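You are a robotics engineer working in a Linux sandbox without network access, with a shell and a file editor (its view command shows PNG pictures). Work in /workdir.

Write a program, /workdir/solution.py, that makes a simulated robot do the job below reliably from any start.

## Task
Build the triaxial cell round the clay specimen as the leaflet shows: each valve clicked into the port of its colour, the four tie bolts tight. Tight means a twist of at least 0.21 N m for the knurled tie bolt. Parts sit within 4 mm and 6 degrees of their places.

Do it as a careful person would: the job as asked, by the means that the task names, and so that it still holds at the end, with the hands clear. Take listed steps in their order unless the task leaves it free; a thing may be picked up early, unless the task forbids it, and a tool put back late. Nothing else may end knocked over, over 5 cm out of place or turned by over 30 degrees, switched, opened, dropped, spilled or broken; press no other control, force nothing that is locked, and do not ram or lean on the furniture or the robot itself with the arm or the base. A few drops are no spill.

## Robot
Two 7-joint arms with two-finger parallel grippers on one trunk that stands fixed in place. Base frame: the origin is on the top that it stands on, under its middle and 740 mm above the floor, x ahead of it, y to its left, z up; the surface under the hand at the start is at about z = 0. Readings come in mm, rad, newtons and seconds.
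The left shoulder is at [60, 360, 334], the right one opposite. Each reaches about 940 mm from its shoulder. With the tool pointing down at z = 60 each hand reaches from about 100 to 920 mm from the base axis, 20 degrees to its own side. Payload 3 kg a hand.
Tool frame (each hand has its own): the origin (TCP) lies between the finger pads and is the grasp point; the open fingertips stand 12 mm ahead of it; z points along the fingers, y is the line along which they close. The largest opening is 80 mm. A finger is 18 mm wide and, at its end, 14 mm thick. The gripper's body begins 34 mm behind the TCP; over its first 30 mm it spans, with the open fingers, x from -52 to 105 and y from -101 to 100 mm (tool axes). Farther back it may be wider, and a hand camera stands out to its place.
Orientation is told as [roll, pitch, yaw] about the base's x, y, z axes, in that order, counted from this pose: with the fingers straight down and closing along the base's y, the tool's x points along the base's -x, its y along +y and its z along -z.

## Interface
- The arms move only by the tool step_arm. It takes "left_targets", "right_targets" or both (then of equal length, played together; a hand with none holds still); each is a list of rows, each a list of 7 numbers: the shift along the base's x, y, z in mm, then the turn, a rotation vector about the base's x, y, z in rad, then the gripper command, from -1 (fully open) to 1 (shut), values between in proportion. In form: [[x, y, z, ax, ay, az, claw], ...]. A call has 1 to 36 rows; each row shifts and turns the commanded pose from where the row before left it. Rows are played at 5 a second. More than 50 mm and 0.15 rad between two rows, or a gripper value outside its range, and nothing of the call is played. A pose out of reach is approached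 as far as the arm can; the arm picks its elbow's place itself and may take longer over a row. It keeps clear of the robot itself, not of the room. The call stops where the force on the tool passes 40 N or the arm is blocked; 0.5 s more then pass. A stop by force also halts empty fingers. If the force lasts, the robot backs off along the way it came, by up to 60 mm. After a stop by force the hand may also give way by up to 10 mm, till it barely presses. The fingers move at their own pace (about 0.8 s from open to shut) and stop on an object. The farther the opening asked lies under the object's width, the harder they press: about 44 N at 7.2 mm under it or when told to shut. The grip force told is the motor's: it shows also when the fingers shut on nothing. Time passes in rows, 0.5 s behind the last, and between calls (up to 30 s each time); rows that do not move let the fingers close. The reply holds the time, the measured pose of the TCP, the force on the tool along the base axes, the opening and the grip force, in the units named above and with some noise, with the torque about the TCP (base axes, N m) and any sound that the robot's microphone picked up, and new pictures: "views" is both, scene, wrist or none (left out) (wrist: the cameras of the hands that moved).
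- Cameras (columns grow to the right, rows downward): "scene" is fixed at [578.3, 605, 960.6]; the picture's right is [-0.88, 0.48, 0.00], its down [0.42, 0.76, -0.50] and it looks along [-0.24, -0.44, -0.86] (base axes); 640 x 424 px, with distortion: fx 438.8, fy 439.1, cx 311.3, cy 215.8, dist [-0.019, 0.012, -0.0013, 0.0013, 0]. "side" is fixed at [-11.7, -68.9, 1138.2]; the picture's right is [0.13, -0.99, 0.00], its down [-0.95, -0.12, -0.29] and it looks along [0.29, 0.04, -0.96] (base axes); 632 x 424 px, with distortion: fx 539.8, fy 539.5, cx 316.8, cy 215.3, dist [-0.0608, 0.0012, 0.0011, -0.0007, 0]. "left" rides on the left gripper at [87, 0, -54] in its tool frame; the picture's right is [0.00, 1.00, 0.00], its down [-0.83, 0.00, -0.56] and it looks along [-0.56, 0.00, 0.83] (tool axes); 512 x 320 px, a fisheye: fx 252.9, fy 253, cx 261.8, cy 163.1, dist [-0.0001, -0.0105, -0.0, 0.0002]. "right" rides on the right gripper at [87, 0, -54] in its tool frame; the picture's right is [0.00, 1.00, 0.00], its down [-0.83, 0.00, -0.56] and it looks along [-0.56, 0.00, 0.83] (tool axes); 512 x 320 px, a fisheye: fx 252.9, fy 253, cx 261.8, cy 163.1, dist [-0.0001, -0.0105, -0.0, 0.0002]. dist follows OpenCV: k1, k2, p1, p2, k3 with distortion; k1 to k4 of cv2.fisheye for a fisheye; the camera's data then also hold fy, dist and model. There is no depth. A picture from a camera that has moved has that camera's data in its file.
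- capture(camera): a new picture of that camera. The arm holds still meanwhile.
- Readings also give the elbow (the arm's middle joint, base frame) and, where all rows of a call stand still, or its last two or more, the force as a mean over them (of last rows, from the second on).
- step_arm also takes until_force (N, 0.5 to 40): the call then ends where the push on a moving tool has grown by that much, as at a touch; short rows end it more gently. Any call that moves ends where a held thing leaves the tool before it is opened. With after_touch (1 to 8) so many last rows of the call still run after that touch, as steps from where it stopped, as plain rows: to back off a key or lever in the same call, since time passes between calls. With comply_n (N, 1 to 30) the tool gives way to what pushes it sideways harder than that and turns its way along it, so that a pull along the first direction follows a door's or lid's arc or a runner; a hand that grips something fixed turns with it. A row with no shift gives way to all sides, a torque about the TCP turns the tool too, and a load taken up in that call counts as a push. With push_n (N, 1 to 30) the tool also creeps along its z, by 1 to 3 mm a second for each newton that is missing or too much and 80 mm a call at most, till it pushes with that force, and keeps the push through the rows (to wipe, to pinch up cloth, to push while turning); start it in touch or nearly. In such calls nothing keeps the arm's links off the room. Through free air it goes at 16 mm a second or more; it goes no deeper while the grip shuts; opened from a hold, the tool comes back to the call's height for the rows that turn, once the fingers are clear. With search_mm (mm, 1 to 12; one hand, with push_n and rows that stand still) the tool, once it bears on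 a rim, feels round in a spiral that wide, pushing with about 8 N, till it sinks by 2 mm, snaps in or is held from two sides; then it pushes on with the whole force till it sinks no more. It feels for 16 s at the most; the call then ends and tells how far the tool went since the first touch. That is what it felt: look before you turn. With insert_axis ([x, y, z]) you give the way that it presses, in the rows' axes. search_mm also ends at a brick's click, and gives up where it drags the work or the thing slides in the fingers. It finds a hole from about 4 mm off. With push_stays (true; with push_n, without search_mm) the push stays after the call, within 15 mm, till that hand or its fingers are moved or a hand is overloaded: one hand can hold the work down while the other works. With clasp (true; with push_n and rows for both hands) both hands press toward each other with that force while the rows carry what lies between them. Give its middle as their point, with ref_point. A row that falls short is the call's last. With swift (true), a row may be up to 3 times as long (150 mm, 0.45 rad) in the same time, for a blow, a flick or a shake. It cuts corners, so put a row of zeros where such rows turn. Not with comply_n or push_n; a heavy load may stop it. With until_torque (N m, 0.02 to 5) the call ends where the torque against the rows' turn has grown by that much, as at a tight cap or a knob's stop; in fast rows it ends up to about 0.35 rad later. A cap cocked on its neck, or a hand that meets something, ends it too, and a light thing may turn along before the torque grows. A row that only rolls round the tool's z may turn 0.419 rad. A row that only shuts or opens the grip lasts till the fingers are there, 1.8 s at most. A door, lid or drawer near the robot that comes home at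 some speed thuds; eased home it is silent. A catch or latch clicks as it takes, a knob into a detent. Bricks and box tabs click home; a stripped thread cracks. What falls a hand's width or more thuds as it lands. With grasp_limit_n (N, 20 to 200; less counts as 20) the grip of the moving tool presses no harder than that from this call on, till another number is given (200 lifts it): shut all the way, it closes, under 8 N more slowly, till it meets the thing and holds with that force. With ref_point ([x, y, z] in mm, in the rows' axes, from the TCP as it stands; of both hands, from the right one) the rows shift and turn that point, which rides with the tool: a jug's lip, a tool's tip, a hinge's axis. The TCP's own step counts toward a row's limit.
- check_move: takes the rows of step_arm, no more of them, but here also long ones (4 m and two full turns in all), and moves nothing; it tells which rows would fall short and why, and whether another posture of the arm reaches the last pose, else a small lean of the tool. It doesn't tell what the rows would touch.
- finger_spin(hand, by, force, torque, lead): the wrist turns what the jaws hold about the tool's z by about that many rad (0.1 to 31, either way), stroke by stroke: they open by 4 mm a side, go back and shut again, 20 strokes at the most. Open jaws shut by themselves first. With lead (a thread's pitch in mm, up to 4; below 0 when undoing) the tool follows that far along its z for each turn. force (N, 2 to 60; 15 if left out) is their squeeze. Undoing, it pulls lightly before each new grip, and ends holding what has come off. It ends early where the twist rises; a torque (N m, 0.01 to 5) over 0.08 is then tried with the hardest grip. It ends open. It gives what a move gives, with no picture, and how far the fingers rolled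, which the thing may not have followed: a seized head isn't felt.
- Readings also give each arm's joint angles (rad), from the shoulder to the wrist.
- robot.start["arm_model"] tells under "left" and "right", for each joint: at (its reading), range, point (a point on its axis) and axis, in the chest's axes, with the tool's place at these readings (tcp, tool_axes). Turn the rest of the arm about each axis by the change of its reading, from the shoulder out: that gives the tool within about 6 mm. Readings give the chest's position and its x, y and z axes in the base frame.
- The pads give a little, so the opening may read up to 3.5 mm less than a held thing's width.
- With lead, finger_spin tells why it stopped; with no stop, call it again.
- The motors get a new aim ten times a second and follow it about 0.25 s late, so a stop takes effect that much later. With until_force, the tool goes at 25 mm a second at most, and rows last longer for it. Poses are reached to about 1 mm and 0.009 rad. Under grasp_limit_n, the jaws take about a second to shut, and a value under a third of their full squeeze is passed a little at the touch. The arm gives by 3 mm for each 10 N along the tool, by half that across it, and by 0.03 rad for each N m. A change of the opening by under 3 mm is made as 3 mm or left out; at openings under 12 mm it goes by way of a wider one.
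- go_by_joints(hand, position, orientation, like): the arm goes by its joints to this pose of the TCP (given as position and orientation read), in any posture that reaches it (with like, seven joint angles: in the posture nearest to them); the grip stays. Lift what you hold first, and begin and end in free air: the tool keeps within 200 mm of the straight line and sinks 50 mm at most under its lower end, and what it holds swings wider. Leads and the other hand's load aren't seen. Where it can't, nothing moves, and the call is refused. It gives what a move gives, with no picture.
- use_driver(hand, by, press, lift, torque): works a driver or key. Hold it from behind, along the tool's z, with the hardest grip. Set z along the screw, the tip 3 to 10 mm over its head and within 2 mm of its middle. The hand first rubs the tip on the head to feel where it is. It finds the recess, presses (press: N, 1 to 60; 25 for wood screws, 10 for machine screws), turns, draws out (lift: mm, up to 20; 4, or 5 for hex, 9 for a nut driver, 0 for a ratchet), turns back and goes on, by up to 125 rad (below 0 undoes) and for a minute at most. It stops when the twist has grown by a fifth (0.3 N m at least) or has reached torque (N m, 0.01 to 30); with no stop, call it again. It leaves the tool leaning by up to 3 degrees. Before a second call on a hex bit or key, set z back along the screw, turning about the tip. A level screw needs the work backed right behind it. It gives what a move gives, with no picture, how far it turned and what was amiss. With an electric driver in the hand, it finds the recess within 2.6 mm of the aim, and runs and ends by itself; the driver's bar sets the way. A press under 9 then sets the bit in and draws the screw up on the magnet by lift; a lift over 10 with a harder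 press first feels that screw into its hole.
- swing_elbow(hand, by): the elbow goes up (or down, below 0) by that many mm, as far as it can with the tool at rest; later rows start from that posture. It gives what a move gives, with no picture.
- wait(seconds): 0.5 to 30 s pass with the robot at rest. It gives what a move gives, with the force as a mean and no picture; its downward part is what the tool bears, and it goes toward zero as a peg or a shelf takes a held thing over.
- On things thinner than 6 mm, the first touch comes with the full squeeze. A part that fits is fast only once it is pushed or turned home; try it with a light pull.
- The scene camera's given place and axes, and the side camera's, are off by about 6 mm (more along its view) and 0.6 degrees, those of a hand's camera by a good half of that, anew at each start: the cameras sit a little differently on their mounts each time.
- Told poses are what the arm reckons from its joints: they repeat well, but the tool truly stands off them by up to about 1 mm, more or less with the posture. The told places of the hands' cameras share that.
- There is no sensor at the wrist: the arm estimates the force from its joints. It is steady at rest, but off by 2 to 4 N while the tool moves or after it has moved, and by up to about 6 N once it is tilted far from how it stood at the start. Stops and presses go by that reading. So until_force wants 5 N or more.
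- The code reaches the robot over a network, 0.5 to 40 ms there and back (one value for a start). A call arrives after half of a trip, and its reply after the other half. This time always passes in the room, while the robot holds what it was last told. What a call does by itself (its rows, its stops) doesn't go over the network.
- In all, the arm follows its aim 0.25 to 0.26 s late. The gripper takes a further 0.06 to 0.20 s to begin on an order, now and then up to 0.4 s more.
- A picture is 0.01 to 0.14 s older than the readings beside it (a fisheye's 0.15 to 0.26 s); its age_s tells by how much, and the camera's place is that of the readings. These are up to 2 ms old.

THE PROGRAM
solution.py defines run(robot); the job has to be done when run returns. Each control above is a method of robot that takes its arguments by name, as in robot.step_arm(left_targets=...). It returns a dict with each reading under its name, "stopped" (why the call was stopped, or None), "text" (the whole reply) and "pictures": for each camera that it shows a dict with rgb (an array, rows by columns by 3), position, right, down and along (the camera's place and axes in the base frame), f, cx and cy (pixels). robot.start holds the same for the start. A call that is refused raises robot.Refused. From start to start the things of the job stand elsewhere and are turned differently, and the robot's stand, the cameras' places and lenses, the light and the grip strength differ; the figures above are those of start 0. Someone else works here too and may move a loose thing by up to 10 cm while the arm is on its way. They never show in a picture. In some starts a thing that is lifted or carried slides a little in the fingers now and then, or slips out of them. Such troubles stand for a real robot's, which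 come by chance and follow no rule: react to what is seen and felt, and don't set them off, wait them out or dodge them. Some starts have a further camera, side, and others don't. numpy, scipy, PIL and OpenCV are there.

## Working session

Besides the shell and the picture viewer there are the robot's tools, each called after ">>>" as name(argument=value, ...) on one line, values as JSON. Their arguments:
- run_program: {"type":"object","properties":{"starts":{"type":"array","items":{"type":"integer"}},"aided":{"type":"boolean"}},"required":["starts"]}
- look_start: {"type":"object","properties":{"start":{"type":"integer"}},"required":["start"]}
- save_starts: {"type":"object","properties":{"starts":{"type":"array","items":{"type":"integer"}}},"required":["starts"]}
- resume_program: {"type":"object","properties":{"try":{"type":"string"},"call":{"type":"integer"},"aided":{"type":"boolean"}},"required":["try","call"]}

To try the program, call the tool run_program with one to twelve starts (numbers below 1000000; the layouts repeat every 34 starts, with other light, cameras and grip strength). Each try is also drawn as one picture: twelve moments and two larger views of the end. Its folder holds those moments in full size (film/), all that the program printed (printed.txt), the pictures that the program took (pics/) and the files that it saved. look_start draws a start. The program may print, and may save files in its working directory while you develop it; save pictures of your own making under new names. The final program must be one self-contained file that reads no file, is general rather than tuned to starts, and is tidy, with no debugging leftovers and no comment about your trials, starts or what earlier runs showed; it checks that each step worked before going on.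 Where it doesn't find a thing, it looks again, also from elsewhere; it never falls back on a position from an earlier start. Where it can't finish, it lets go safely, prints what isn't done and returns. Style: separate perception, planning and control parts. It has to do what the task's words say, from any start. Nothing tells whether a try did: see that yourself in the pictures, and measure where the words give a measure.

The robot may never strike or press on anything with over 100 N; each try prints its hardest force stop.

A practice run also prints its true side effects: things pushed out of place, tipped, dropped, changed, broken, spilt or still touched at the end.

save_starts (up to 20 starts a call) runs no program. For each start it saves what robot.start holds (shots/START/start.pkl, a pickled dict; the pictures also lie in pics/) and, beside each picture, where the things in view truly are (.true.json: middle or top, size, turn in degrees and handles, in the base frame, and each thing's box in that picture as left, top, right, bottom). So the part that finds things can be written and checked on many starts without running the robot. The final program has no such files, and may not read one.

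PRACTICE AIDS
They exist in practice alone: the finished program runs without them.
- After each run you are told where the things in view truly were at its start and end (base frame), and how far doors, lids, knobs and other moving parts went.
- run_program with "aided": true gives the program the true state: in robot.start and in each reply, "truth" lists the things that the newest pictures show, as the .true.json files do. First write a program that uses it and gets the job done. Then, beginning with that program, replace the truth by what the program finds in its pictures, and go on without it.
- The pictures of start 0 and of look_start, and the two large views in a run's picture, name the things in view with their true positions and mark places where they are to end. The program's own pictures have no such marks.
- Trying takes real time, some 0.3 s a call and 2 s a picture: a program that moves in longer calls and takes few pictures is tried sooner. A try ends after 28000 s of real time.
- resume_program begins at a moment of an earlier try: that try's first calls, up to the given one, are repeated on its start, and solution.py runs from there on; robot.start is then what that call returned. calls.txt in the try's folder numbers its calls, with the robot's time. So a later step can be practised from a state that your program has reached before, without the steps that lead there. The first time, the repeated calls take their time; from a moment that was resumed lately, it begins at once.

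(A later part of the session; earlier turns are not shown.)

```bash
cd /workdir && cat src/g_moves.py src/h_ctrl.py
```

```text
# ============================================================================
# Planning: where a hand may go to look, to grasp and to put down
# ============================================================================

YAWS = np.radians(np.arange(-180, 180, 15))
SURVEY_POINTS = [(470, 60), (130, 110), (250, 260), (480, 290), (480, 540), (230, 550)]


def standing(cost, pose):
    return Option(cost, [pose, pose], None)


def parking_options(side):
    return [standing(abs(yaw - 1), Pose.tool(vec(260, side * 740, 430), side * yaw)) for yaw in (1.0, 0.7, 1.3)]


def viewing_options(eye, point, distance, yaw=0.0, insist=0.3):
    """Tool poses that aim the hand's camera at a point, best of all from straight above."""
    options = []
    for turned, tilt, farther in itertools.product(YAWS[::2], (0.6, 0.45, 0.3), (0, 50, 120)):
        sight = Pose.tool(point, yaw + turned, tilt).R @ eye.mount([0, 0, distance + farther])
        cost = 3 * (0.6 - tilt) + insist * abs(turned) + farther / 200
        options.append(standing(cost, Pose.tool(point - sight, yaw + turned, tilt)))
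    return options


def hovering_options(point, height, yaw):
    """Upright tool poses straight above a point, near that height and yaw."""
    return [standing(4 * abs(turned) + higher / 30, Pose.tool(vec(point[:2], height + higher), yaw + turned))
            for turned in (0, 0.3, -0.3, 0.6, -0.6) for higher in (0, 30, 60, 100, 150)]


# height and offset place the TCP on the part; width is what the jaws then read.
Grip = namedtuple("Grip", "height offset opening force width release lean")
GRIPS = {
    "valve": Grip(45, 0, 32, 200, 19, 28, 0.0),
    "ring": Grip(13, 43, 22, 30, 6.8, 16, 0.0),
    "stone": Grip(13, 0, 52, 30, 36.5, 46, 0.0),
    "specimen": Grip(62, 0, 52, 20, 37.8, 48, 0.5),
    "cap": Grip(16, 0, 52, 30, 37.2, 48, 0.4),
    "chamber": Grip(134, 43, 22, 200, 7, 16, 0.3),
    "plate": Grip(35, 0, 48, 200, 32, 44, 0.3),
    "bolt": Grip(184, 0, 42, 200, 27.5, 38, 0.3),
    "piston": Grip(106, 0, 28, 200, 12, 22, 0.3),
    "anvil": Grip(16, 0, 40, 30, 25.6, 36, 0.4),
}
# A part that lies or stands on its head is held low, so that the other hand can take its top.
LOW_GRIPS = {
    "valve": Grip(19, 0, 28, 200, 15, 28, 0.0),
    "specimen": Grip(32, 0, 52, 20, 37.8, 48, 0.0),
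    "cap": Grip(3, 0, 52, 30, 37.2, 48, 0.0),
    "bolt": Grip(125, 0, 22, 200, 7.5, 20, 0.0),
    "piston": Grip(58, 0, 26, 200, 11.5, 24, 0.0),
    "anvil": Grip(3, 0, 40, 30, 25.6, 36, 0.0),
}
HOVER = 60.0


def from_above(cost, tool, lift=HOVER, note=None):
    return Option(cost, [tool, tool.shifted(lift * EZ)], note)


def grasps(name, pose):
    """The ways to grasp a part, whether it stands, lies or stands on its head."""
    kind, upness = kind_of(name), pose.axis[2]
    if upness > 0.8:
        return upright_grasps(pose, GRIPS[kind])
    if kind not in LOW_GRIPS:
        return []
    grip = LOW_GRIPS[kind]
    if upness < -0.8:
        return upright_grasps(pose, grip._replace(height=grip.height - 4))
    point = pose(grip.height * EZ) + 5 * EZ
    point[2] = max(point[2], 13.5)
    return [from_above(5 * abs(askew) + 10 * abs(tilt), Pose.tool(point, bearing(pose.axis) + askew, tilt), note=grip)
            for askew in (0, 0.2, -0.2) for tilt in (0, 0.15, -0.15)]


def upright_grasps(pose, grip):
    tilts = sorted({share * grip.lean for share in (-1, -0.5, 0, 0.5, 1)})
    lean = turn_onto(EZ, pose.axis * np.sign(pose.axis[2]))
    options = []
    for yaw, tilt, offset in itertools.product(YAWS, tilts, sorted({grip.offset, -grip.offset})):
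        R = lean @ Pose.tool(pose.p, yaw, tilt).R
        options.append(from_above(8 * abs(tilt), Pose(pose(grip.height * EZ) + offset * R[:, 1], R), HOVER + 15, grip))
    return options


def pinches(pose):
    """Any grasps of a lying valve that will do for taking it out of a tight corner."""
    rim = [np.linspace([0, -r, z], [0, r, z], 21) for r, *ends in TURNED["valve"] for z in ends]
    rim += [np.linspace([0, s * r, a], [0, s * r, b], 21) for r, a, b in TURNED["valve"] for s in (1, -1)]
    rim = np.vstack(rim) @ [np.zeros(3), np.cross(EZ, pose.axis), pose.axis] + pose.p
    options = []
    for askew in np.radians(np.arange(0, 360, 10)):
        yaw = bearing(pose.axis) + askew
        x, y = rim @ heading(yaw), rim @ heading(yaw + np.pi / 2)
        for middle in np.arange(x.min() + 2, x.max(), 2.0):
            pad, swept = np.abs(x - middle) < 8, np.abs(x - middle) < 11
            low, high = y[swept].min(), y[swept].max()
            first, second = x[pad & (y < y[pad].min() + 0.6)], x[pad & (y > y[pad].max() - 0.6)]
            skew = max(first.min() - second.max(), second.min() - first.max(), 0) / np.ptp(y[pad])
            off_side = abs(wrap(askew, np.pi))
            if (skew < 0.35 and np.ptp(y[pad]) > 40) or (off_side < 0.55 and np.ptp(y[pad]) > 14):
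                point = middle * heading(yaw) + (low + high) / 2 * heading(yaw + np.pi / 2) + (pose(23.5 * EZ)[2] + 5) * EZ
                opening = 6 * np.ceil((high - low + 5) / 6)
                grip = Grip(dot(point - pose.p, pose.axis), 0, opening, 30, None, opening + 3, 0)
                cost = 5 * abs(wrap(askew, np.pi / 2)) + abs(middle - pose(26 * EZ) @ heading(yaw)) / 8
                options += [from_above(cost + 6 * abs(tilt), Pose.tool(point + 3 * abs(tilt) * EZ, yaw, tilt), HOVER, grip)
                            for tilt in (0, 0.35, -0.35)]
    return options


def lowest_point(solids):
    return min(s.pose.p[2] - np.abs(s.pose.R[2]) @ s.half - s.rounding * norm(s.pose.R[2, :2]) for s in solids)


def free_spots(room, tool, name, held, carried):
    """Ways to put a held part down on an open stretch of table, where it is easy to grasp again."""
    if tool.axis[2] > -0.9:
        tool = Pose(tool.p, turn_onto(tool.axis, -EZ) @ tool.R)
    tool = tool.shifted(-min(lowest_point(solids_of({name: tool * held})) - 0.5, tool.p[2] - 13.5) * EZ)
    shifts = np.vstack([circle(distance, 0, 16) for distance in (25, 50, 80, 120, 170, 240)])
    twists = np.array([vec(shift, 0, 0, yaw) for shift in shifts for yaw in (0, 0.8, -0.8, 1.6, -1.6, 3.0)])
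    tools = [tool.nudged(twist) for twist in twists]
    lying = abs((tool * held).axis[2]) < 0.8 and kind_of(name) in LOW_GRIPS
    retake = tool.inverse() * grasps(name, tool * held)[0].way[0] if lying else Pose()
    p, R = map(np.array, zip(*((t(retake.p), t.R @ retake.R) for t in tools)))
    load = load_spheres(name, held)
    clear = np.array([room.tool_gaps(t.p, t.R, load).min() for t in tools])
    cost = crowding(ease(room.tool_gaps(p, R, carried) - 6, carried[:, 3])) + np.maximum(35 - clear, 0) / 3
    cost += norm(twists[:, :3]) / 60 + np.abs(twists[:, 5]) / 2
    return [from_above(c, t) for c, gap, t in zip(cost, clear, tools)
            if np.isfinite(c) and gap > 8 and 90 < t.p[0] < 500 and abs(t.p[1]) < 420]


def closed_on(tool, pose, grip):
    """Where a part lies in the tool frame once the jaws have shut on it and squared it."""
    held = tool.inverse() * pose
    point = held(grip.height * EZ)
    squared = turn_onto(held.axis, EY * np.sign(held.axis[1]) if abs(held.axis[1]) > 0.7 else unit(held.axis * [1, 0, 1]))
    point[1] = np.sign(point[1]) * grip.offset
    return Pose(point - squared @ held.axis * grip.height, squared @ held.R)


def aligned(tool, held, point, axis=EZ, square_to=None):
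    """The pose near that tool pose which sets a held part on a point and along an axis.

    With square_to, its sides also come parallel to that yaw.
    """
    R = turn_onto(tool.R @ held.axis, axis) @ tool.R
    if square_to is not None:
        R = turn(EZ * wrap(square_to - bearing(R @ held.R[:, 0]), np.pi / 2)) @ R
    return Pose(point - R @ held.p, R)


def setting_options(held, point, lift, square_to=None):
    yaws = YAWS if square_to is None else YAWS[::6]
    return [from_above(0, aligned(Pose.tool(point, yaw), held, point, EZ, square_to), lift) for yaw in yaws]


def backed_off(tool, by=HOVER):
    return tool.shifted(-by * tool.axis)


def offering_options(held, height, side):
    """Ways for a hand on that side to hold a part out, top first, to the other hand."""
    options = []
    best_slope = np.clip(0.8 - 0.5 * np.arctan2(held.axis[2], -held.axis[0]), 0, 0.9)
    for x, y, z, yaw, slope in itertools.product((330, 250, 410), (0, -80, 80), (300, 380, 460), (0, 0.5, -0.5), (0, -0.3)):
        tool = Pose.tool([x, y, z], yaw - side * np.pi / 2, -best_slope - slope)
        axis = tool.R @ -EX
        tool = aligned(tool, held, tool.p - height * axis, axis)
        cost = abs(x - 330) / 150 + abs(y) / 150 + (z - 300) / 60 + abs(yaw) + abs(slope)
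        options.append(Option(cost, [tool, backed_off(tool)], None))
    return options


def taking_options(giver, part, grip):
    """Grasps, from its top, of a part that another tool holds low."""
    closing = unit(giver.R[:, 1] - part.axis * dot(giver.R[:, 1], part.axis))
    options = []
    for y in (closing, -closing):
        tool = Pose(part(grip.height * EZ), np.array([np.cross(y, -part.axis), y, -part.axis]).T)
        options.append(Option(3 - 3 * dot(tool.R[:, 0], giver.axis), [tool, backed_off(tool)], grip))
    return options


Stroke = namedtuple("Stroke", "angle opening")


def winding_options(head, angles):
    """Ways to come down on a bolt's head and to turn it by strokes."""
    options = []
    for yaw, angle in itertools.product(YAWS[::2], angles):
        way = [Pose.tool(head, yaw - share * angle) for share in (1, 2 / 3, 1 / 3, 0)] + [Pose.tool(head + 45 * EZ, yaw)]
        options.append(Option(1.5 * (max(angles) - angle), way, Stroke(angle, GRIPS["bolt"].release)))
    return options


# ============================================================================
# Control
# ============================================================================

class Trouble(Exception):
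    """A step did not go as planned; it can be tried again."""


class Arm:
    """One arm with its gripper and camera."""

    OPEN = 80.0

    def __init__(self, rig, hand):
        self.rig, self.robot, self.hand = rig, rig.robot, hand
        self.chain = Chain(rig.robot.start, hand)
        self.eye = Eye()
        if hand in rig.robot.start["pictures"]:
            self.eye.note(self.pose, rig.robot.start["pictures"][hand])
        self.asked_opening = self.OPEN
        self.load = self.held = self.grip = None
        self.way_out = None
        self.shunned = []

    def reading(self, name):
        return np.array(self.rig.reply[f"{self.hand}_{name}"], float)

    @property
    def q(self):
        return self.reading("joint angles")

    @property
    def pose(self):
        return Pose(self.reading("position"), Rotation.from_euler("xyz", self.reading("orientation")).as_matrix() @ TOOL_DOWN)

    @property
    def opening(self):
        return float(self.reading("width"))

    @property
    def holds(self):
        return self.load is not None and self.opening > 0.45 * self.grip.width

    def carried(self, opening=None, load=True):
        """Spheres round all that rides with the tool."""
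        parts = [self.chain.hand, finger_spheres(self.opening if opening is None else opening)]
        if load and self.load:
            parts.append(load_spheres(self.load, self.held))
        return np.vstack(parts)

    def spheres(self, q=None, load=True):
        """Spheres round the whole arm, as it stands or in posture q."""
        carried = self.carried(load=load)
        centres = self.chain.spheres(self.q if q is None else q, carried)
        return np.c_[centres, vec(self.chain.links[:, 3], carried[:, 3])]

    def call(self, control, **arguments):
        try:
            self.rig.reply = getattr(self.robot, control)(**arguments)
        except self.robot.Refused as refusal:
            raise Trouble(f"{control} was refused: {refusal}") from None
        self.rig.sounds += [line for line in self.rig.reply["text"].splitlines() if line.startswith("heard")]
        return self.rig.reply

    def play(self, twists, **options):
        """Plays rows; returns why they were stopped, or None."""
        rows = [[*map(float, twist), 1 - 2 * self.asked_opening / self.OPEN] for twist in twists]
        for first in range(0, len(rows), 36):
            reply = self.call("step_arm", **{f"{self.hand}_targets": rows[first:first + 36]}, **options)
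            if reply["stopped"]:
                return reply["stopped"]
        return None

    def shift(self, twist, speed, **options):
        count = int(np.ceil(max(norm(twist[:3]) / (speed / 5), norm(twist[3:]) / 0.1, 1)))
        return self.play([twist / count] * count, **options)

    def glide(self, pose, speed=100.0, **options):
        """A straight move that is meant to meet nothing."""
        stopped = self.shift(self.pose.twist_to(pose), speed, **options)
        if stopped or norm(self.pose.p - pose.p) > 6:
            raise Trouble(f"the {self.hand} hand did not arrive: {stopped or 'out of reach'}")

    def settle(self, pose, within=0.5, lever=60.0, tries=3):
        """Trims the tool's pose, which a single move reaches to about 1 mm."""
        for _ in range(tries):
            twist = self.pose.twist_to(pose)
            if norm(twist[:3]) < within + 0.2 and norm(twist[3:5]) * lever < within:
                break
            self.glide(pose, 40)

    def feel(self, by, force=6.0, speed=10.0):
        """Moves until the tool is pushed back with that force; tells whether it was."""
        return self.shift(vec(by, 0, 0, 0), speed, until_force=force) is not None

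    def set_opening(self, opening, force=None):
        self.asked_opening = float(np.clip(opening, 0, self.OPEN))
        self.play([np.zeros(6)], **({} if force is None else {"grasp_limit_n": force}))

    def roll(self, angle, step=0.4, **options):
        """Turns about the tool's own axis, clockwise as seen from the wrist."""
        count = int(np.ceil(abs(angle) / step))
        return self.play([vec(0, 0, 0, self.pose.axis * angle / count)] * count, **options)

    def feel_for_hole(self, width, force=9):
        self.play([np.zeros(6)], push_n=force, search_mm=width)

    def rest(self, seconds=0.5):
        self.call("wait", seconds=seconds)

    def go_to_posture(self, q):
        """A straight joint move.  One that is refused is made in halves, a short one by rows."""
        pose = self.chain.pose(q)
        try:
            reply = self.call("go_by_joints", hand=self.hand, position=pose.p.tolist(),
                              orientation=Rotation.from_matrix(pose.R @ TOOL_DOWN).as_euler("xyz").tolist(),
                              like=self.chain.to_ask_for(q).tolist())
        except Trouble:
            if np.abs(q - self.q).max() < 0.12:
                return self.glide(pose)
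            self.go_to_posture((self.q + q) / 2)
            return self.go_to_posture(q)
        if reply["stopped"]:
            raise Trouble(f"the {self.hand} arm was stopped on its way: {reply['stopped']}")

    def distance_from(self, q):
        """How far any part of the arm is from where it would be in posture q."""
        here, there = self.chain.spheres(np.array([self.q, q]), self.chain.hand)
        return norm(here - there).max()


class Rig:
    """Both arms, and what is known of the things around them."""

    def __init__(self, robot):
        self.robot, self.reply = robot, robot.start
        self.arms = {hand: Arm(self, hand) for hand in ("left", "right")}
        self.things = {}
        self.sounds = []
        self.rng = np.random.default_rng(0)

    def other(self, arm):
        return self.arms["right" if arm.hand == "left" else "left"]

    def room(self, arm, without=(), other_q=None):
        other = self.other(arm)
        spheres = other.spheres(other_q, other.load not in without)
        return Room(arm.chain, other.chain, spheres, solids_of(self.things, without), arm.shunned)

    def look(self, arm):
        """A picture from an arm's camera, taken at rest."""
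        arm.rest()
        picture = self.robot.capture(camera=arm.hand)["pictures"][arm.hand]
        arm.eye.note(arm.pose, picture)
        links = arm.spheres()[np.flatnonzero(arm.chain.link_of < 4)]
        view = View(picture, arm.eye, arm.opening, np.vstack([links, self.other(arm).spheres(load=False)]))
        return view.behind(MAST + [s for a in self.arms.values() for s in robot_solids(a.chain)])

    def travel(self, arm, goal):
        """Takes an arm to a posture through free air."""
        for _ in range(4):
            if arm.distance_from(goal) < 3:
                return
            path = route(self.room(arm), arm.q, goal, arm.carried(), arm.load is not None, self.rng)
            if path is None:
                raise Trouble(f"no way for the {arm.hand} arm")
            for leg in [leg for a, b in zip([arm.q] + path, path) for leg in legs(arm.chain, a, b)]:
                arm.go_to_posture(leg)
                if arm.distance_from(leg) > 30:
                    break
            else:
                return
        raise Trouble(f"the {arm.hand} arm does not take the planned posture")
```

```bash
cd /workdir && cat src/j_job.py
```

```text
# ============================================================================
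# The job
# ============================================================================

WayOut = namedtuple("WayOut", "point direction")


class Workshop:
    """The robot's moves, looks and grasps, of which the steps of the job are made."""

    def __init__(self, robot):
        self.rig = Rig(robot)
        self.things, self.arms = self.rig.things, list(self.rig.arms.values())
        self.parked = {}
        self.fitted = []
        self.lost = {}

    # ---- getting about ----

    def plans(self, arm, options, without=(), opening=None, load=True, other_q=None):
        """The options that the arm can follow, best first."""
        room = self.rig.room(arm, without, other_q)
        steps = 1 if all(o.way[0] is o.way[-1] for o in options) else 4
        return best_ways(room, arm.hand, options, arm.carried(opening, load), arm.q, steps)

    def best_for_either(self, options, name):
        """The best plan of either arm for grasping a part, with the other arm parked; or None."""
        plans = []
        for arm, opening in itertools.product(self.arms, sorted({option.note.opening for option in options})):
            group = [option for option in options if option.note.opening == opening]
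            plans += self.plans(arm, group, [name], opening, other_q=self.parked[self.rig.other(arm).hand])[:1]
        return min(plans, key=lambda plan: plan.cost, default=None)

    def travel(self, arm, posture):
        """A posture that the arm fails to come to is shunned from then on."""
        try:
            self.rig.travel(arm, posture)
        except Trouble:
            if arm.holds or not arm.load:
                arm.shunned.append(posture)
            raise

    def go(self, arm, options, **how):
        """Takes the arm to the entry of the best option, and returns that option."""
        plans = self.plans(arm, options, **how)
        if not plans:
            raise Trouble(f"the {arm.hand} hand has no room")
        self.travel(arm, plans[0].entry)
        return plans[0].option

    def enter(self, plan):
        """Clears the other arm away, and brings the plan's arm to its entry."""
        arm = self.rig.arms[plan.hand]
        self.park(self.rig.other(arm))
        arm.set_opening(plan.option.note.opening)
        self.travel(arm, plan.entry)
        return arm

    def park(self, arm):
        if arm.hand not in self.parked:
            self.go(arm, parking_options(arm.chain.side))
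            self.parked[arm.hand] = arm.q
        self.rig.travel(arm, self.parked[arm.hand])

    def approach(self, arm, tool, direction=EZ, short=0.0, guarded=0.0):
        """Lines up with a pose and goes straight in, to that much short of it; the guarded end goes by feel."""
        start = tool.shifted(direction * dot(arm.pose.p - tool.p, direction))
        if norm(arm.pose.twist_to(start) * vec(1, 1, 1, 100, 100, 100)) > 2:
            arm.glide(start, 60)
        arm.way_out = WayOut(start.p, direction)
        if dot(arm.pose.p - tool.p, direction) > short + guarded + 3:
            arm.glide(tool.shifted((short + guarded) * direction), 70)
        if guarded:
            arm.settle(tool.shifted((short + guarded) * direction))
            arm.glide(tool.shifted(short * direction), 25, until_force=9)
        arm.settle(tool.shifted(short * direction))

    def lower(self, arm, tool, force=6.0, beyond=0.0, speed=8.0):
        """Lowers the load gently to a tool pose, or a little beyond; returns by how much it stayed short."""
        way = tool.p - arm.pose.p
        arm.feel(way + beyond * unit(way), force, speed)
        self.check_grip(arm)
        return dot(tool.p - arm.pose.p, unit(way))

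    def leave(self, arm):
        """Takes the hand back out the way it came in."""
        if arm.way_out:
            point, direction = arm.way_out
            arm.glide(arm.pose.shifted(direction * dot(point - arm.pose.p, direction)), 80)
            arm.way_out = None

    # ---- looking ----

    def survey(self, yaw=0.0):
        """Pictures of the whole table, taken from above everything on it."""
        views = []
        self.things["unseen"] = Pose()
        try:
            for arm in self.arms:
                self.park(self.rig.other(arm))
                arm.set_opening(arm.OPEN)
                side, own = arm.chain.side, []
                for x, y in SURVEY_POINTS[::side]:
                    self.go(arm, viewing_options(arm.eye, vec(x, side * y, 0), 430, side * yaw, 0.3 + abs(yaw)))
                    own.append(self.rig.look(arm))
                arm.eye.white = np.median([view.table_colour() for view in own], axis=0)
                views += own
        finally:
            del self.things["unseen"]
        return views

    def calibrate(self, arm):
        """Turns the hand round above the base, at two heights, to learn how its camera sits."""
        self.park(self.rig.other(arm))
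        base, views = self.things["base"], []
        for height, yaws in ((260, (-3, -1, 1, 3)), (130, (3.4, 1.2, -1.2, -3.4))):
            for yaw in yaws:
                for plan in self.plans(arm, hovering_options(base([0, -24, 0]), height, yaw * np.pi / 4))[:1]:
                    self.travel(arm, plan.entry)
                    views.append(self.of(self.rig.look(arm), "base"))
        fit = calibrate(views, base)
        if fit is None or fit.quality < 0.7:
            raise Trouble(f"the {arm.hand} camera's pictures of the base do not agree")
        self.things["base"] = fit.pose
        return fit

    def get_bearings(self):
        """Finds all things on the table, and learns how the two cameras sit."""
        views = self.survey()
        stock = take_stock(views)
        if len(stock) <= len(STOCK):
            views += self.survey(np.pi / 2)
            stock = take_stock(views)
        if not {"base", "leaflet", "bolt rack"} <= set(stock):
            raise Trouble("the base, the leaflet or the bolt rack is not seen")
        self.things.update(stock)
        for arm in self.arms[::-1]:
            self.calibrate(arm)
        self.things.update(take_stock(views), base=self.things["base"])

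    def of(self, view, name):
        """The view as far as nothing else hides that part in it."""
        loads = {arm.load: arm.pose * arm.held for arm in self.arms if arm.load}
        return view.behind(solids_of({**self.things, **loads}, [name]))

    def note(self, name, pose):
        """Notes where a part is; what is fitted to the base goes along with it."""
        if name == "base":
            moved = pose * self.things["base"].inverse()
            self.things.update({part: moved * self.things[part] for part in self.fitted})
        self.things[name] = pose
        self.lost.pop(name, None)

    def locate(self, view, name):
        """Finds a resting part in a close view, at its known place or not far from it."""
        view, known = self.of(view, name), self.things[name]
        fit = measure([view], name, known, reach=6)
        pose = fit.pose if fit.quality > 0.5 else find([view], name, self.things, known.p, 130)
        if pose is None:
            self.lost[name] = known.p
            raise Trouble(f"the {name} is not where it was")
        self.note(name, pose)
        return pose

    def seek(self, name):
        """Looks for a part round where it was last, from several sides, and then all over the table."""
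        if name != "base":
            self.things.pop(name, None)
        pose = None
        if name in self.lost:
            near = self.lost[name] * [1, 1, 0]
            free = [arm for arm in self.arms if not arm.load]
            arm = min(free, key=lambda arm: norm(arm.chain.shoulder - near))
            self.park(self.rig.other(arm))
            arm.set_opening(arm.OPEN)
            views = []
            for yaw in (0, 2.1, -2.1):
                self.go(arm, viewing_options(arm.eye, near + 50 * heading(yaw + np.pi), 310, yaw, 1.0))
                views.append(self.of(self.rig.look(arm), name))
            pose = find(views, name, self.things, near, 190, anyhow=True)
        for yaw in (0.0, np.pi / 2) if not any(arm.load for arm in self.arms) else ():
            if pose is None:
                views = [self.of(view, name) for view in self.survey(yaw)]
                pose = find(views, name, self.things, TABLE_MIDDLE, TABLE_REACH, anyhow=True)
        if pose is None:
            raise Trouble(f"the {name} is not to be found")
        self.note(name, pose)

    # ---- grasping and letting go ----

    def check_grip(self, arm):
        if not arm.holds:
            raise Trouble(f"the {arm.load} has left the hand")

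    def check_load(self, arm, view):
        """Makes sure that the hand still holds its load, and sees how it lies there now."""
        self.check_grip(arm)
        fit = measure_held(view, arm.load, arm.held)
        if fit.quality > 0.3:
            arm.held = fit.pose

    def grasp(self, arm, name, pose, grip):
        tool = arm.pose
        arm.set_opening(0, grip.force)
        width = arm.opening
        if abs(width - grip.width) > 3 if grip.width else width < 5:
            arm.set_opening(grip.opening)
            raise Trouble(f"the jaws shut to {width:.0f} mm on the {name}")
        arm.load, arm.grip, arm.held = name, grip._replace(width=width), closed_on(tool, pose, grip)

    def let_go(self, arm):
        """Opens the jaws; returns where that leaves the load."""
        pose = arm.pose * arm.held
        arm.set_opening(arm.grip.release)
        arm.load = None
        return pose

    def pick(self, name, options_for):
        """Picks a part up by the best of options_for(pose), after a close look; returns the arm."""
        for _ in range(4):
            planned = self.things[name]
            plan = self.best_for_either(options_for(planned), name)
            if plan is None:
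                raise Trouble(f"no hand has room at the {name}")
            arm, grip = self.enter(plan), plan.option.note
            pose = self.locate(self.rig.look(arm), name)
            shift = pose(grip.height * EZ) - planned(grip.height * EZ)
            if norm(shift) < 4 and angle_between(planned.axis, pose.axis) < 0.15:
                break
        else:
            raise Trouble(f"the {name} does not keep its place")
        swing = rotvec_of(turn_onto(planned.axis, pose.axis))
        try:
            self.approach(arm, plan.option.way[0].nudged(vec(shift, swing)), guarded=26)
            self.grasp(arm, name, pose, grip)
        except Trouble:
            arm.shunned.append(plan.inner)
            raise
        del self.things[name]
        self.leave(arm)
        self.check_grip(arm)
        return arm

    def set_aside(self, arm):
        """Puts the load down on an open stretch of table."""
        name = arm.load
        self.park(self.rig.other(arm))
        spots = free_spots(self.rig.room(arm), arm.pose, name, arm.held, arm.carried(arm.grip.release, load=False))
        tool = self.go(arm, spots, opening=arm.grip.release, load=False).way[0]
        self.approach(arm, tool, short=20)
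        self.lower(arm, tool, speed=15)
        pose = self.let_go(arm)
        self.things[name] = settled(name, pose)
        self.leave(arm)
        self.locate(self.rig.look(arm), name)

    def hand_over(self, giver):
        """Passes a part that is held low to the other hand, which takes its top; returns that arm."""
        taker, name = self.rig.other(giver), giver.load
        grip = GRIPS[kind_of(name)]
        self.check_load(giver, self.rig.look(giver))
        for _ in range(3):
            held = giver.held
            grip = grip._replace(height=max(grip.height, giver.grip.height + 24, held.inverse().p[2] + 24))
            for offer in self.plans(giver, offering_options(held, grip.height, giver.chain.side)):
                tool = offer.option.way[0]
                takes = self.plans(taker, taking_options(tool, tool * held, grip), [name], grip.opening, other_q=offer.inner)
                if takes:
                    break
            else:
                self.set_aside(giver)
                raise Trouble(f"the hands have no room to pass the {name}")
            self.travel(giver, offer.inner)
            self.check_load(giver, self.rig.look(giver))
            if angle_between(held.axis, giver.held.axis) < 0.12:
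                break
        taker.set_opening(grip.opening)
        self.travel(taker, takes[0].entry)
        view = self.rig.look(taker)
        self.check_grip(giver)
        pose = measure([view], name, giver.pose * giver.held, vec(1.5, 1.5, 1.5, 0.01, 0.01, 0.01), reach=6).pose
        take = min((o.way[0] for o in taking_options(giver.pose, pose, grip)), key=lambda t: norm(taker.pose.twist_to(t)[3:]))
        self.approach(taker, take, -take.axis, guarded=18)
        self.grasp(taker, name, pose, grip)
        self.let_go(giver)
        giver.way_out = WayOut(backed_off(giver.pose).p, -giver.pose.axis)
        self.leave(giver)
        self.leave(taker)
        return taker

    def take(self, name):
        """Gets a part into a hand, by its top; returns the arm."""
        arm = next((arm for arm in self.arms if arm.load == name), None)
        if arm and arm.grip.width and arm.held.axis[2] < -0.85:
            return arm
        if arm and abs(arm.held.axis[1]) > 0.7:
            self.set_aside(arm)
            arm = None
        if arm is None:
            if name not in self.things:
                self.seek(name)
            for _ in range(3 if kind_of(name) == "valve" else 0):
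                plan = self.best_for_either(grasps(name, self.things[name]), name)
                if plan and plan.cost < 7 or abs(self.things[name].axis[2]) > 0.8:
                    break
                self.set_aside(self.pick(name, pinches))
            arm = self.pick(name, lambda pose: grasps(name, pose))
        return arm if arm.held.axis[2] < -0.7 else self.hand_over(arm)

    def recover(self):
        """Brings the hands back into free air after a trouble, and looks for what has gone astray."""
        for arm in sorted(self.arms, key=lambda arm: arm.way_out is None):
            arm.rest()
            if arm.load and not arm.holds:
                self.lost[arm.load], arm.load = arm.pose.p, None
            if not arm.load and arm.asked_opening == 0:
                arm.set_opening(arm.grip.release)
            self.leave(arm)
        for name in list(self.lost):
            self.seek(name)
```

```bash
cd /workdir && cat src/k_steps.py dev/hooks.py tmp/x.py
```

```text
# Where each stacked part's underside comes to rest, and the height that it must clear to get there.
SEATS = {"ring": (22.0, 44), "stone 1": (44.0, 44), "specimen": (50.4, 50.4), "stone 2": (126.4, 126.4),
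         "cap": (132.8, 132.8), "chamber": (27.0, 154), "plate": (161.0, 167)}
VALVE_SEAT = 12.0
THREAD_START = 19.3
PITCH = 1.25
IN_PLACE = vec(3, 3, 0.3, 0, 0, 0.05)


class Builder(Workshop):
    """The steps of the leaflet."""

    def refit(self, view, name):
        """The pose of the base or of a part on it, brought up to date if there is a view."""
        if view:
            self.locate(view, "base")
            if name != "base":
                fit = measure([self.of(view, name)], name, self.things[name], IN_PLACE)
                if fit.quality > 0.4:
                    self.things[name] = fit.pose
        return self.things[name]

    def seat_on(self, name, point):
        """A seat is a function from a view, or None, to a point and the direction up from it."""
        return lambda view: (self.refit(view, name)(point), EZ)

    def bring(self, arm, seat, lift):
        """Carries the load to that high above its seat, and returns the tool pose that sets it there."""
        self.park(self.rig.other(arm))
        beneath = [name for name in ["base"] + self.fitted if kind_of(name) not in ("valve", "bolt")]
        for _ in range(3):
            yaw = self.things["base"].yaw if arm.load == "plate" else None
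            planned = self.go(arm, setting_options(arm.held, seat(None)[0], lift, yaw), without=beneath, load=False).way[0]
            tool = self.aim(arm, planned, seat)
            change = planned.twist_to(tool)
            if norm(change[:3]) < 12 and norm(change[3:]) < 0.2:
                return tool
        raise Trouble(f"the {arm.load} does not come to its place")

    def aim(self, arm, tool, seat):
        """Corrects a tool pose for setting the load on its seat, by a picture of both."""
        view = self.rig.look(arm)
        self.check_load(arm, view)
        point, axis = seat(view)
        return aligned(tool, arm.held, point, axis, self.things["base"].yaw if arm.load == "plate" else None)

    def thread(self, arm, seat, depth, mouth=9.0):
        """Feeds the load's end into an opening that lies depth above its seat; returns the seated tool pose."""
        tool = self.bring(arm, seat, depth + 35)
        self.approach(arm, tool, tool.R @ arm.held.axis, depth + 7)
        tool = self.aim(arm, tool, seat)
        axis = tool.R @ arm.held.axis
        arm.settle(tool.shifted((depth + 7) * axis), 0.3)
        if self.lower(arm, tool.shifted((depth - mouth) * axis)) > mouth - 2.5:
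            arm.feel_for_hole(3)
            self.check_grip(arm)
            if dot(arm.pose.p - tool.p, axis) > depth - 1.5:
                raise Trouble(f"the {arm.load} does not find its way in")
        return tool.shifted(arm.pose.p - tool.p - axis * dot(arm.pose.p - tool.p, axis))

    def release(self, arm, height):
        """Lets go of a part on the cell, and checks in a picture that it sits there."""
        name, pose = arm.load, self.let_go(arm)
        self.things[name] = Pose.flat(vec(pose.p[:2], height), pose.yaw)
        self.fitted.append(name)
        self.leave(arm)
        self.refit(self.rig.look(arm), name)

    def fit_valve(self, name):
        arm = self.take(name)
        port = vec(PORTS[VALVES.index(name)][:2], VALVE_SEAT)
        self.rig.sounds.clear()
        tool = self.thread(arm, self.seat_on("base", port), DECK + 0.6 - VALVE_SEAT, 5.5)
        for _ in range(10):
            if any("snap" in sound for sound in self.rig.sounds):
                break
            arm.shift(vec(0, 0, -2, 0, 0, 0), 10)
        else:
            raise Trouble(f"the {name} does not click")
        self.release(arm, VALVE_SEAT)

    def stack(self, name):
        arm = self.take(name)
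        height, clears = SEATS[name]
        let_go_at = SPIGOT_TOP + 0.7 if name == "ring" else height
        seat = self.seat_on("chamber", 134 * EZ) if name == "plate" else self.seat_on("base", let_go_at * EZ)
        tool = self.bring(arm, seat, clears - let_go_at + 35)
        self.approach(arm, tool, short=clears - let_go_at + 7)
        tool = self.aim(arm, tool, seat)
        arm.settle(tool.shifted((clears - let_go_at + 7) * EZ))
        if name == "chamber" and self.lower(arm, tool.shifted(12 * EZ), 8, speed=25) < 2:
            arm.settle(tool.shifted(12 * EZ))
        if self.lower(arm, tool, beyond=0 if name == "ring" else 1.5) > 2.5:
            raise Trouble(f"the {name} does not go down to its seat")
        self.release(arm, height)

    def bolt_seat(self, hole):
        """The line from a threaded hole of the base through the plate's hole above it."""
        def seat(view):
            above = self.refit(view, "plate")(BOLT_HOLES + PLATE_FACE * EZ)
            thread = self.things["base"](hole + THREAD_START * EZ)
            return thread, unit(above[norm(above - thread).argmin()] - thread)
        return seat

    def insert_bolt(self, name):
        arm = self.take(name)
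        tool = self.thread(arm, self.bolt_seat(BOLT_HOLES[BOLTS.index(name)]), SEATS["plate"][0] + PLATE_FACE - THREAD_START)
        self.lower(arm, tool.shifted(10 * tool.R @ arm.held.axis), 10, speed=25)
        if self.lower(arm, tool, beyond=1.5, speed=6) > 2:
            raise Trouble(f"the {name} does not reach its thread")
        self.release(arm, THREAD_START)

    def wind(self, name, turns, force, step, torque=None):
        """Screws a bolt down by so many turns or until the torque; returns the angle that it took."""
        grip = GRIPS["bolt"]
        head = self.things[name](grip.height * EZ)
        plan = self.best_for_either(winding_options(head, (4.4, 3.2, 2.0) if turns > 1 else (2.0,)), name)
        if plan is None:
            raise Trouble(f"no hand has room to turn the {name}")
        arm, stroke = self.enter(plan), plan.option.note.angle
        tool = plan.option.way[-2].shifted(self.refit(self.rig.look(arm), name)(grip.height * EZ) - head)
        self.approach(arm, tool, guarded=22)
        done = 0.0
        while True:
            arm.set_opening(0, force)
            start = arm.pose
            stopped = arm.roll(min(stroke, turns * 2 * np.pi - done), step, **({"until_torque": torque} if torque else {}))
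            angle = (start.yaw - arm.pose.yaw + 0.1) % (2 * np.pi) - 0.1
            if torque:
                arm.rest()
                arm.log_state()
            arm.set_opening(grip.release)
            done += angle
            sunk = -PITCH * angle / (2 * np.pi) * EZ
            tool, self.things[name] = tool.shifted(sunk), self.things[name].shifted(sunk)
            if stopped or done > turns * 2 * np.pi - 0.2:
                break
            arm.roll(-angle)
            arm.settle(tool)
        self.leave(arm)
        return done

    def fit_piston(self, name):
        arm = self.take(name)
        tool = self.thread(arm, self.seat_on("plate", -14 * EZ), 60)
        self.lower(arm, tool.shifted(10 * EZ), 8, speed=25)
        self.lower(arm, tool, 5, beyond=5, speed=4)
        self.release(arm, (arm.pose * arm.held).p[2])

    def fit_anvil(self, name):
        arm = self.take(name)
        tool = self.thread(arm, self.seat_on("piston", 108.5 * EZ), 6.5, 6.0)
        self.release(arm, tool(arm.held.p)[2])

    def persist(self, step, *arguments):
        """Does a step; after a trouble it puts things right and tries again."""
        for attempt in range(5):
            try:
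                if attempt:
                    self.recover()
                return step(*arguments)
            except Trouble as trouble:
                print(f"trouble: {trouble}")
        raise Trouble("too many troubles")


def run(robot):
    job = Builder(robot)
    job.persist(job.get_bearings)
    for name in VALVES:
        job.persist(job.fit_valve, name)
    for name in SEATS:
        job.persist(job.stack, name)
    for name in BOLTS:
        job.persist(job.insert_bolt, name)
    for turns, force, step, torque in ((4.8, 20, 0.4, None), (3, 200, 0.12, 0.15), (1, 200, 0.06, 0.3), (1, 200, 0.06, 0.3)):
        for name in BOLTS:
            job.persist(job.wind, name, turns, force, step, torque)
    job.persist(job.fit_piston, "piston")
    job.persist(job.fit_anvil, "anvil")
# ---- development hooks (not part of the final file) ----
import pickle,time,re,traceback,sys
np.set_printoptions(precision=2,suppress=True,linewidth=170)
LOG=open('log.txt','w'); SHOTS=[]; G={}
def log(*a):
    print(f"[{G['rig'].reply.get('clock',0):6.1f}]" if 'rig' in G else '',*a,file=LOG,flush=True)
def print(*a,**k): __import__('builtins').print(*a,**k) if k else log('>>',*a)
_look=Rig.look
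def _look2(s,arm):
    cap=s.robot.capture; box={}
    class P:
        def __getattr__(_,k): return getattr(real,k)
        def capture(_,**k): box['r']=cap(**k); return box['r']
    real=s.robot; s.robot=P()
    try: v=_look(s,arm)
    finally: s.robot=real
    r=box['r']; v.truth=r.get('truth'); v.index=len(SHOTS)
    SHOTS.append(dict(cam=arm.hand,tag=sys._getframe(1).f_code.co_name,pic=r['pictures'][arm.hand],truth=r.get('truth'),state={k:x for k,x in s.reply.items() if k not in('pictures','text','arm_model','truth')},
       things={n:(p.p,p.R) for n,p in s.things.items()},loads={h:(a.load,a.held.p,a.held.R) for h,a in s.arms.items() if a.load},corr=(arm.eye.correction.p,arm.eye.correction.R),white=arm.eye.white,calibrated=arm.eye.calibrated))
    return v
Rig.look=_look2
_rinit=Rig.__init__
def _rinit2(s,robot): _rinit(s,robot); G['rig']=s
Rig.__init__=_rinit2
def dump(robot):
    pickle.dump(SHOTS,open('shots.pkl','wb')); pickle.dump({k:v for k,v in robot.start.items() if k!='pictures'},open('start.pkl','wb'))
    rig=G['rig']; pickle.dump(dict(things={n:(p.p,p.R) for n,p in rig.things.items()},eyes={h:(a.eye.correction.p,a.eye.correction.R,a.eye.white) for h,a in rig.arms.items()}),open('end.pkl','wb'))
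_run=run
def run(robot):
    t=time.time()
    try: _run(robot)
    except Exception: log(traceback.format_exc())
    finally: log('real',round(time.time()-t),'cpu',round(time.process_time())); dump(robot)
NAMES={'cell base':'base','porous stone':'stone','clay specimen':'specimen','specimen top cap':'cap','seal ring':'ring','clear chamber':'chamber','top plate':'plate','loading piston':'piston','piston anvil':'anvil','knurled tie bolt':'bolt',**{f'{c} valve':f'valve {c}' for c in COLOURS}}
def terr(n,pose,T):
    if not T: return ''
    k=n if n in NAMES.values() else kind_of(n)
    mid=vec(0,-24,22) if n=='base' else vec(0,0,23) if n=='plate' else vec(0,0,TURNED[kind_of(n)][-1][2]/2) if kind_of(n) in TURNED else vec(0,0,0)
    c=[(pose(mid)-t['centre'],t) for t in T if NAMES.get(t['name'])==k]
    if not c: return 'no truth'
    e,t=min(c,key=lambda x:norm(x[0]))
    return f"err {e.round(1)} tilt {np.degrees(angle_between(pose.axis,EZ)):.1f}/{t['tilt']}"+(f" yaw {np.degrees(wrap(pose.yaw-np.radians(t['yaw']),np.pi/2)):.1f}" if n in('base','plate') else '')
def extra(l):
    s=' | '.join(x for x in l['text'].split('\n') if x.strip() and not x.startswith(('left_','right_','chest','clock','left joints','right joints')))
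    return re.sub(r'stops so far: [^|]*','',s).replace('stopped in row','@').replace("the force on the tool changed by as much as was asked; the commanded pose now lies on the row's line, as far along as the tool got",'touch')[:300]
def state(a):
    l=a.rig.reply; h=a.hand
    return f"{h[0].upper()} p={l[h+'_position']} F={l[h+'_wrist_force']} Tz={l[h+'_ft_torque'][2]} w={l[h+'_width']} g={l[h+'_gripper_force']}"
_call=Arm.call
def _call2(s,control,**k):
    try: r=_call(s,control,**k)
    except Trouble as t: log('   refused',t); raise
    e=extra(r).strip(' |')
    if e or any(x in k for x in('until_force','until_torque','push_n','grasp_limit_n')): log('   ',control,{a:b for a,b in k.items() if not a.endswith('targets') and a not in('like','position','orientation','hand')},state(s),e)
    return r
Arm.call=_call2
def traced(cls,name,after=None):
    f=getattr(cls,name)
    def g(s,*a,**k):
        if not after: log('==',name,*[x for x in a if isinstance(x,(str,int,float))])
        r=f(s,*a,**k)
        if after: log('  ',name,after(s,r,*a,**k))
        return r
    setattr(cls,name,g)
_measure=measure
def measure(views,name,guess,*a,**k):
    r=_measure(views,name,guess,*a,**k); who=sys._getframe(1).f_code.co_name
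    if who not in('find','calibrate','measure_held'): log('   measure',who,name,f'#{views[0].index} q{r.quality:.2f} n{r.seen} moved',(r.pose.p-guess.p).round(1),terr(name,r.pose,views[0].truth))
    return r
_mh=measure_held
def measure_held(view,name,held):
    r=_mh(view,name,held); log('   held',name,f'#{view.index} q{r.quality:.2f} n{r.seen} moved',held.twist_to(r.pose)*vec(1,1,1,57,57,57),terr(name,view.tool*r.pose,view.truth),'before',terr(name,view.tool*held,view.truth)); return r
_find=find
def find(views,name,*a,**k):
    r=_find(views,name,*a,**k)
    if len(views)<12 or r is None: log('   find',name,r and r.p,r and terr(name,r,views[0].truth))
    return r
traced(Workshop,'calibrate',lambda s,f,arm:f"{arm.hand} q{f.quality:.2f} {f.pose.p} {np.degrees(f.pose.yaw):.2f} {arm.eye.correction.p} {np.degrees(rotvec_of(arm.eye.correction.R))}")
traced(Workshop,'best_for_either',lambda s,p,*a,**k: p and f"{p.hand} cost {p.cost:.1f} own {p.option.cost:.1f}")
for n in('fit_valve','set_aside','stack','hand_over','insert_bolt','wind','fit_piston','fit_anvil','seek','recover'): traced(Builder,n)
traced(Builder,'wind',lambda s,r,*a,**k:f'angle {r:.2f}')
traced(Builder,'lower',lambda s,r,*a,**k:f'short {r:.1f}')
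Arm.log_state=lambda a: log('    state',state(a),[(t['centre'],t['yaw']) for t in a.rig.reply.get('truth') or [] if t['name'].startswith('knur')])
```

>>> run_program(starts=[28,46], aided=true)

```text
start 28: the program ran to its end; ended at 324 s after 219 calls; force stops 0; side effects: none; picture: runs/021_start28/film.png
truly, at the start (base frame, mm): cell base middle [253.0, 69.0, 22.0], turned 4.0 degrees; porous stone middle [336.0, 312.0, 20.0], turned -101.0 degrees; porous stone middle [322.0, 243.0, 20.0], turned -101.0 degrees; clay specimen middle [410.0, 130.0, 38.0], turned 143.0 degrees; specimen top cap middle [446.0, 53.0, 11.0], turned -131.0 degrees; seal ring middle [354.0, 405.0, 20.0], turned -101.0 degrees; clear chamber middle [519.0, 383.0, 70.0], turned 89.0 degrees; top plate middle [448.0, -67.0, 23.0], turned -93.0 degrees; loading piston middle [363.0, -325.0, 64.0], turned -105.0 degrees; piston anvil middle [540.0, -227.0, 11.0], turned -155.0 degrees; red valve middle [152.0, -191.0, 9.0], turned -177.0 degrees; blue valve middle [205.0, -203.0, 9.0], turned -11.0 degrees; green valve middle [491.0, -168.0, 9.0], turned -29.0 degrees; yellow valve middle [472.0, -237.0, 9.0], turned -16.0 degrees; knurled tie bolt middle [411.0, -338.0, 102.0], turned -105.0 degrees; knurled tie bolt middle [460.0, -351.0, 102.0], turned -105.0 degrees
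truly, at the end (base frame, mm): cell base middle [253.0, 69.0, 22.0], turned 4.0 degrees; porous stone middle [336.0, 312.0, 20.0], turned -101.0 degrees; porous stone middle [322.0, 243.0, 20.0], turned -101.0 degrees; clay specimen middle [410.0, 130.0, 38.0], turned 143.0 degrees; specimen top cap middle [446.0, 53.0, 11.0], turned -131.0 degrees; seal ring middle [354.0, 405.0, 20.0], turned -101.0 degrees; clear chamber middle [519.0, 383.0, 70.0], turned 89.0 degrees; top plate middle [448.0, -67.0, 23.0], turned -93.0 degrees; loading piston middle [363.0, -325.0, 64.0], turned -105.0 degrees; piston anvil middle [540.0, -227.0, 11.0], turned -155.0 degrees; red valve middle [168.0, -123.0, 9.0], turned -168.0 degrees; blue valve middle [205.0, -203.0, 9.0], turned -11.0 degrees; green valve middle [491.0, -168.0, 9.0], turned -29.0 degrees; yellow valve middle [472.0, -237.0, 9.0], turned -16.0 degrees; knurled tie bolt middle [411.0, -338.0, 102.0], turned -105.0 degrees; knurled tie bolt middle [460.0, -351.0, 102.0], turned -105.0 degrees

start 46: the program ran to its end; ended at 338 s after 222 calls; force stops 0; side effects: none; picture: runs/021_start46/film.png
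truly, at the start (base frame, mm): cell base middle [369.0, 27.0, 22.0], turned -91.0 degrees; porous stone middle [233.0, 267.0, 20.0], turned -79.0 degrees; porous stone middle [246.0, 198.0, 20.0], turned -79.0 degrees; clay specimen middle [341.0, 146.0, 38.0], turned -85.0 degrees; specimen top cap middle [431.0, 350.0, 11.0], turned -98.0 degrees; seal ring middle [215.0, 360.0, 20.0], turned -79.0 degrees; clear chamber middle [473.0, 244.0, 70.0], turned -93.0 degrees; top plate middle [430.0, -195.0, 23.0], turned -120.0 degrees; loading piston middle [308.0, -412.0, 64.0], turned -75.0 degrees; piston anvil middle [280.0, -210.0, 11.0], turned -136.0 degrees; red valve middle [259.0, 9.0, 9.0], turned 40.0 degrees; blue valve middle [177.0, -386.0, 9.0], turned -2.0 degrees; green valve middle [169.0, 1.0, 9.0], turned -157.0 degrees; yellow valve middle [196.0, -75.0, 9.0], turned 165.0 degrees; knurled tie bolt middle [357.0, -399.0, 102.0], turned -75.0 degrees; knurled tie bolt middle [405.0, -386.0, 102.0], turned -75.0 degrees
truly, at the end (base frame, mm): cell base middle [369.0, 27.0, 22.0], turned -91.0 degrees; porous stone middle [233.0, 267.0, 20.0], turned -79.0 degrees; porous stone middle [246.0, 198.0, 20.0], turned -79.0 degrees; clay specimen middle [341.0, 146.0, 38.0], turned -85.0 degrees; specimen top cap middle [431.0, 350.0, 11.0], turned -98.0 degrees; seal ring middle [215.0, 360.0, 20.0], turned -79.0 degrees; clear chamber middle [473.0, 244.0, 70.0], turned -93.0 degrees; top plate middle [430.0, -195.0, 23.0], turned -120.0 degrees; loading piston middle [308.0, -412.0, 64.0], turned -75.0 degrees; piston anvil middle [280.0, -210.0, 11.0], turned -136.0 degrees; red valve middle [218.0, 41.0, 9.0], turned -116.0 degrees;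 blue valve middle [177.0, -386.0, 9.0], turned -2.0 degrees; green valve middle [169.0, 1.0, 9.0], turned -157.0 degrees; yellow valve middle [196.0, -75.0, 9.0], turned 165.0 degrees; knurled tie bolt middle [357.0, -399.0, 102.0], turned -75.0 degrees; knurled tie bolt middle [405.0, -386.0, 102.0], turned -75.0 degrees
```

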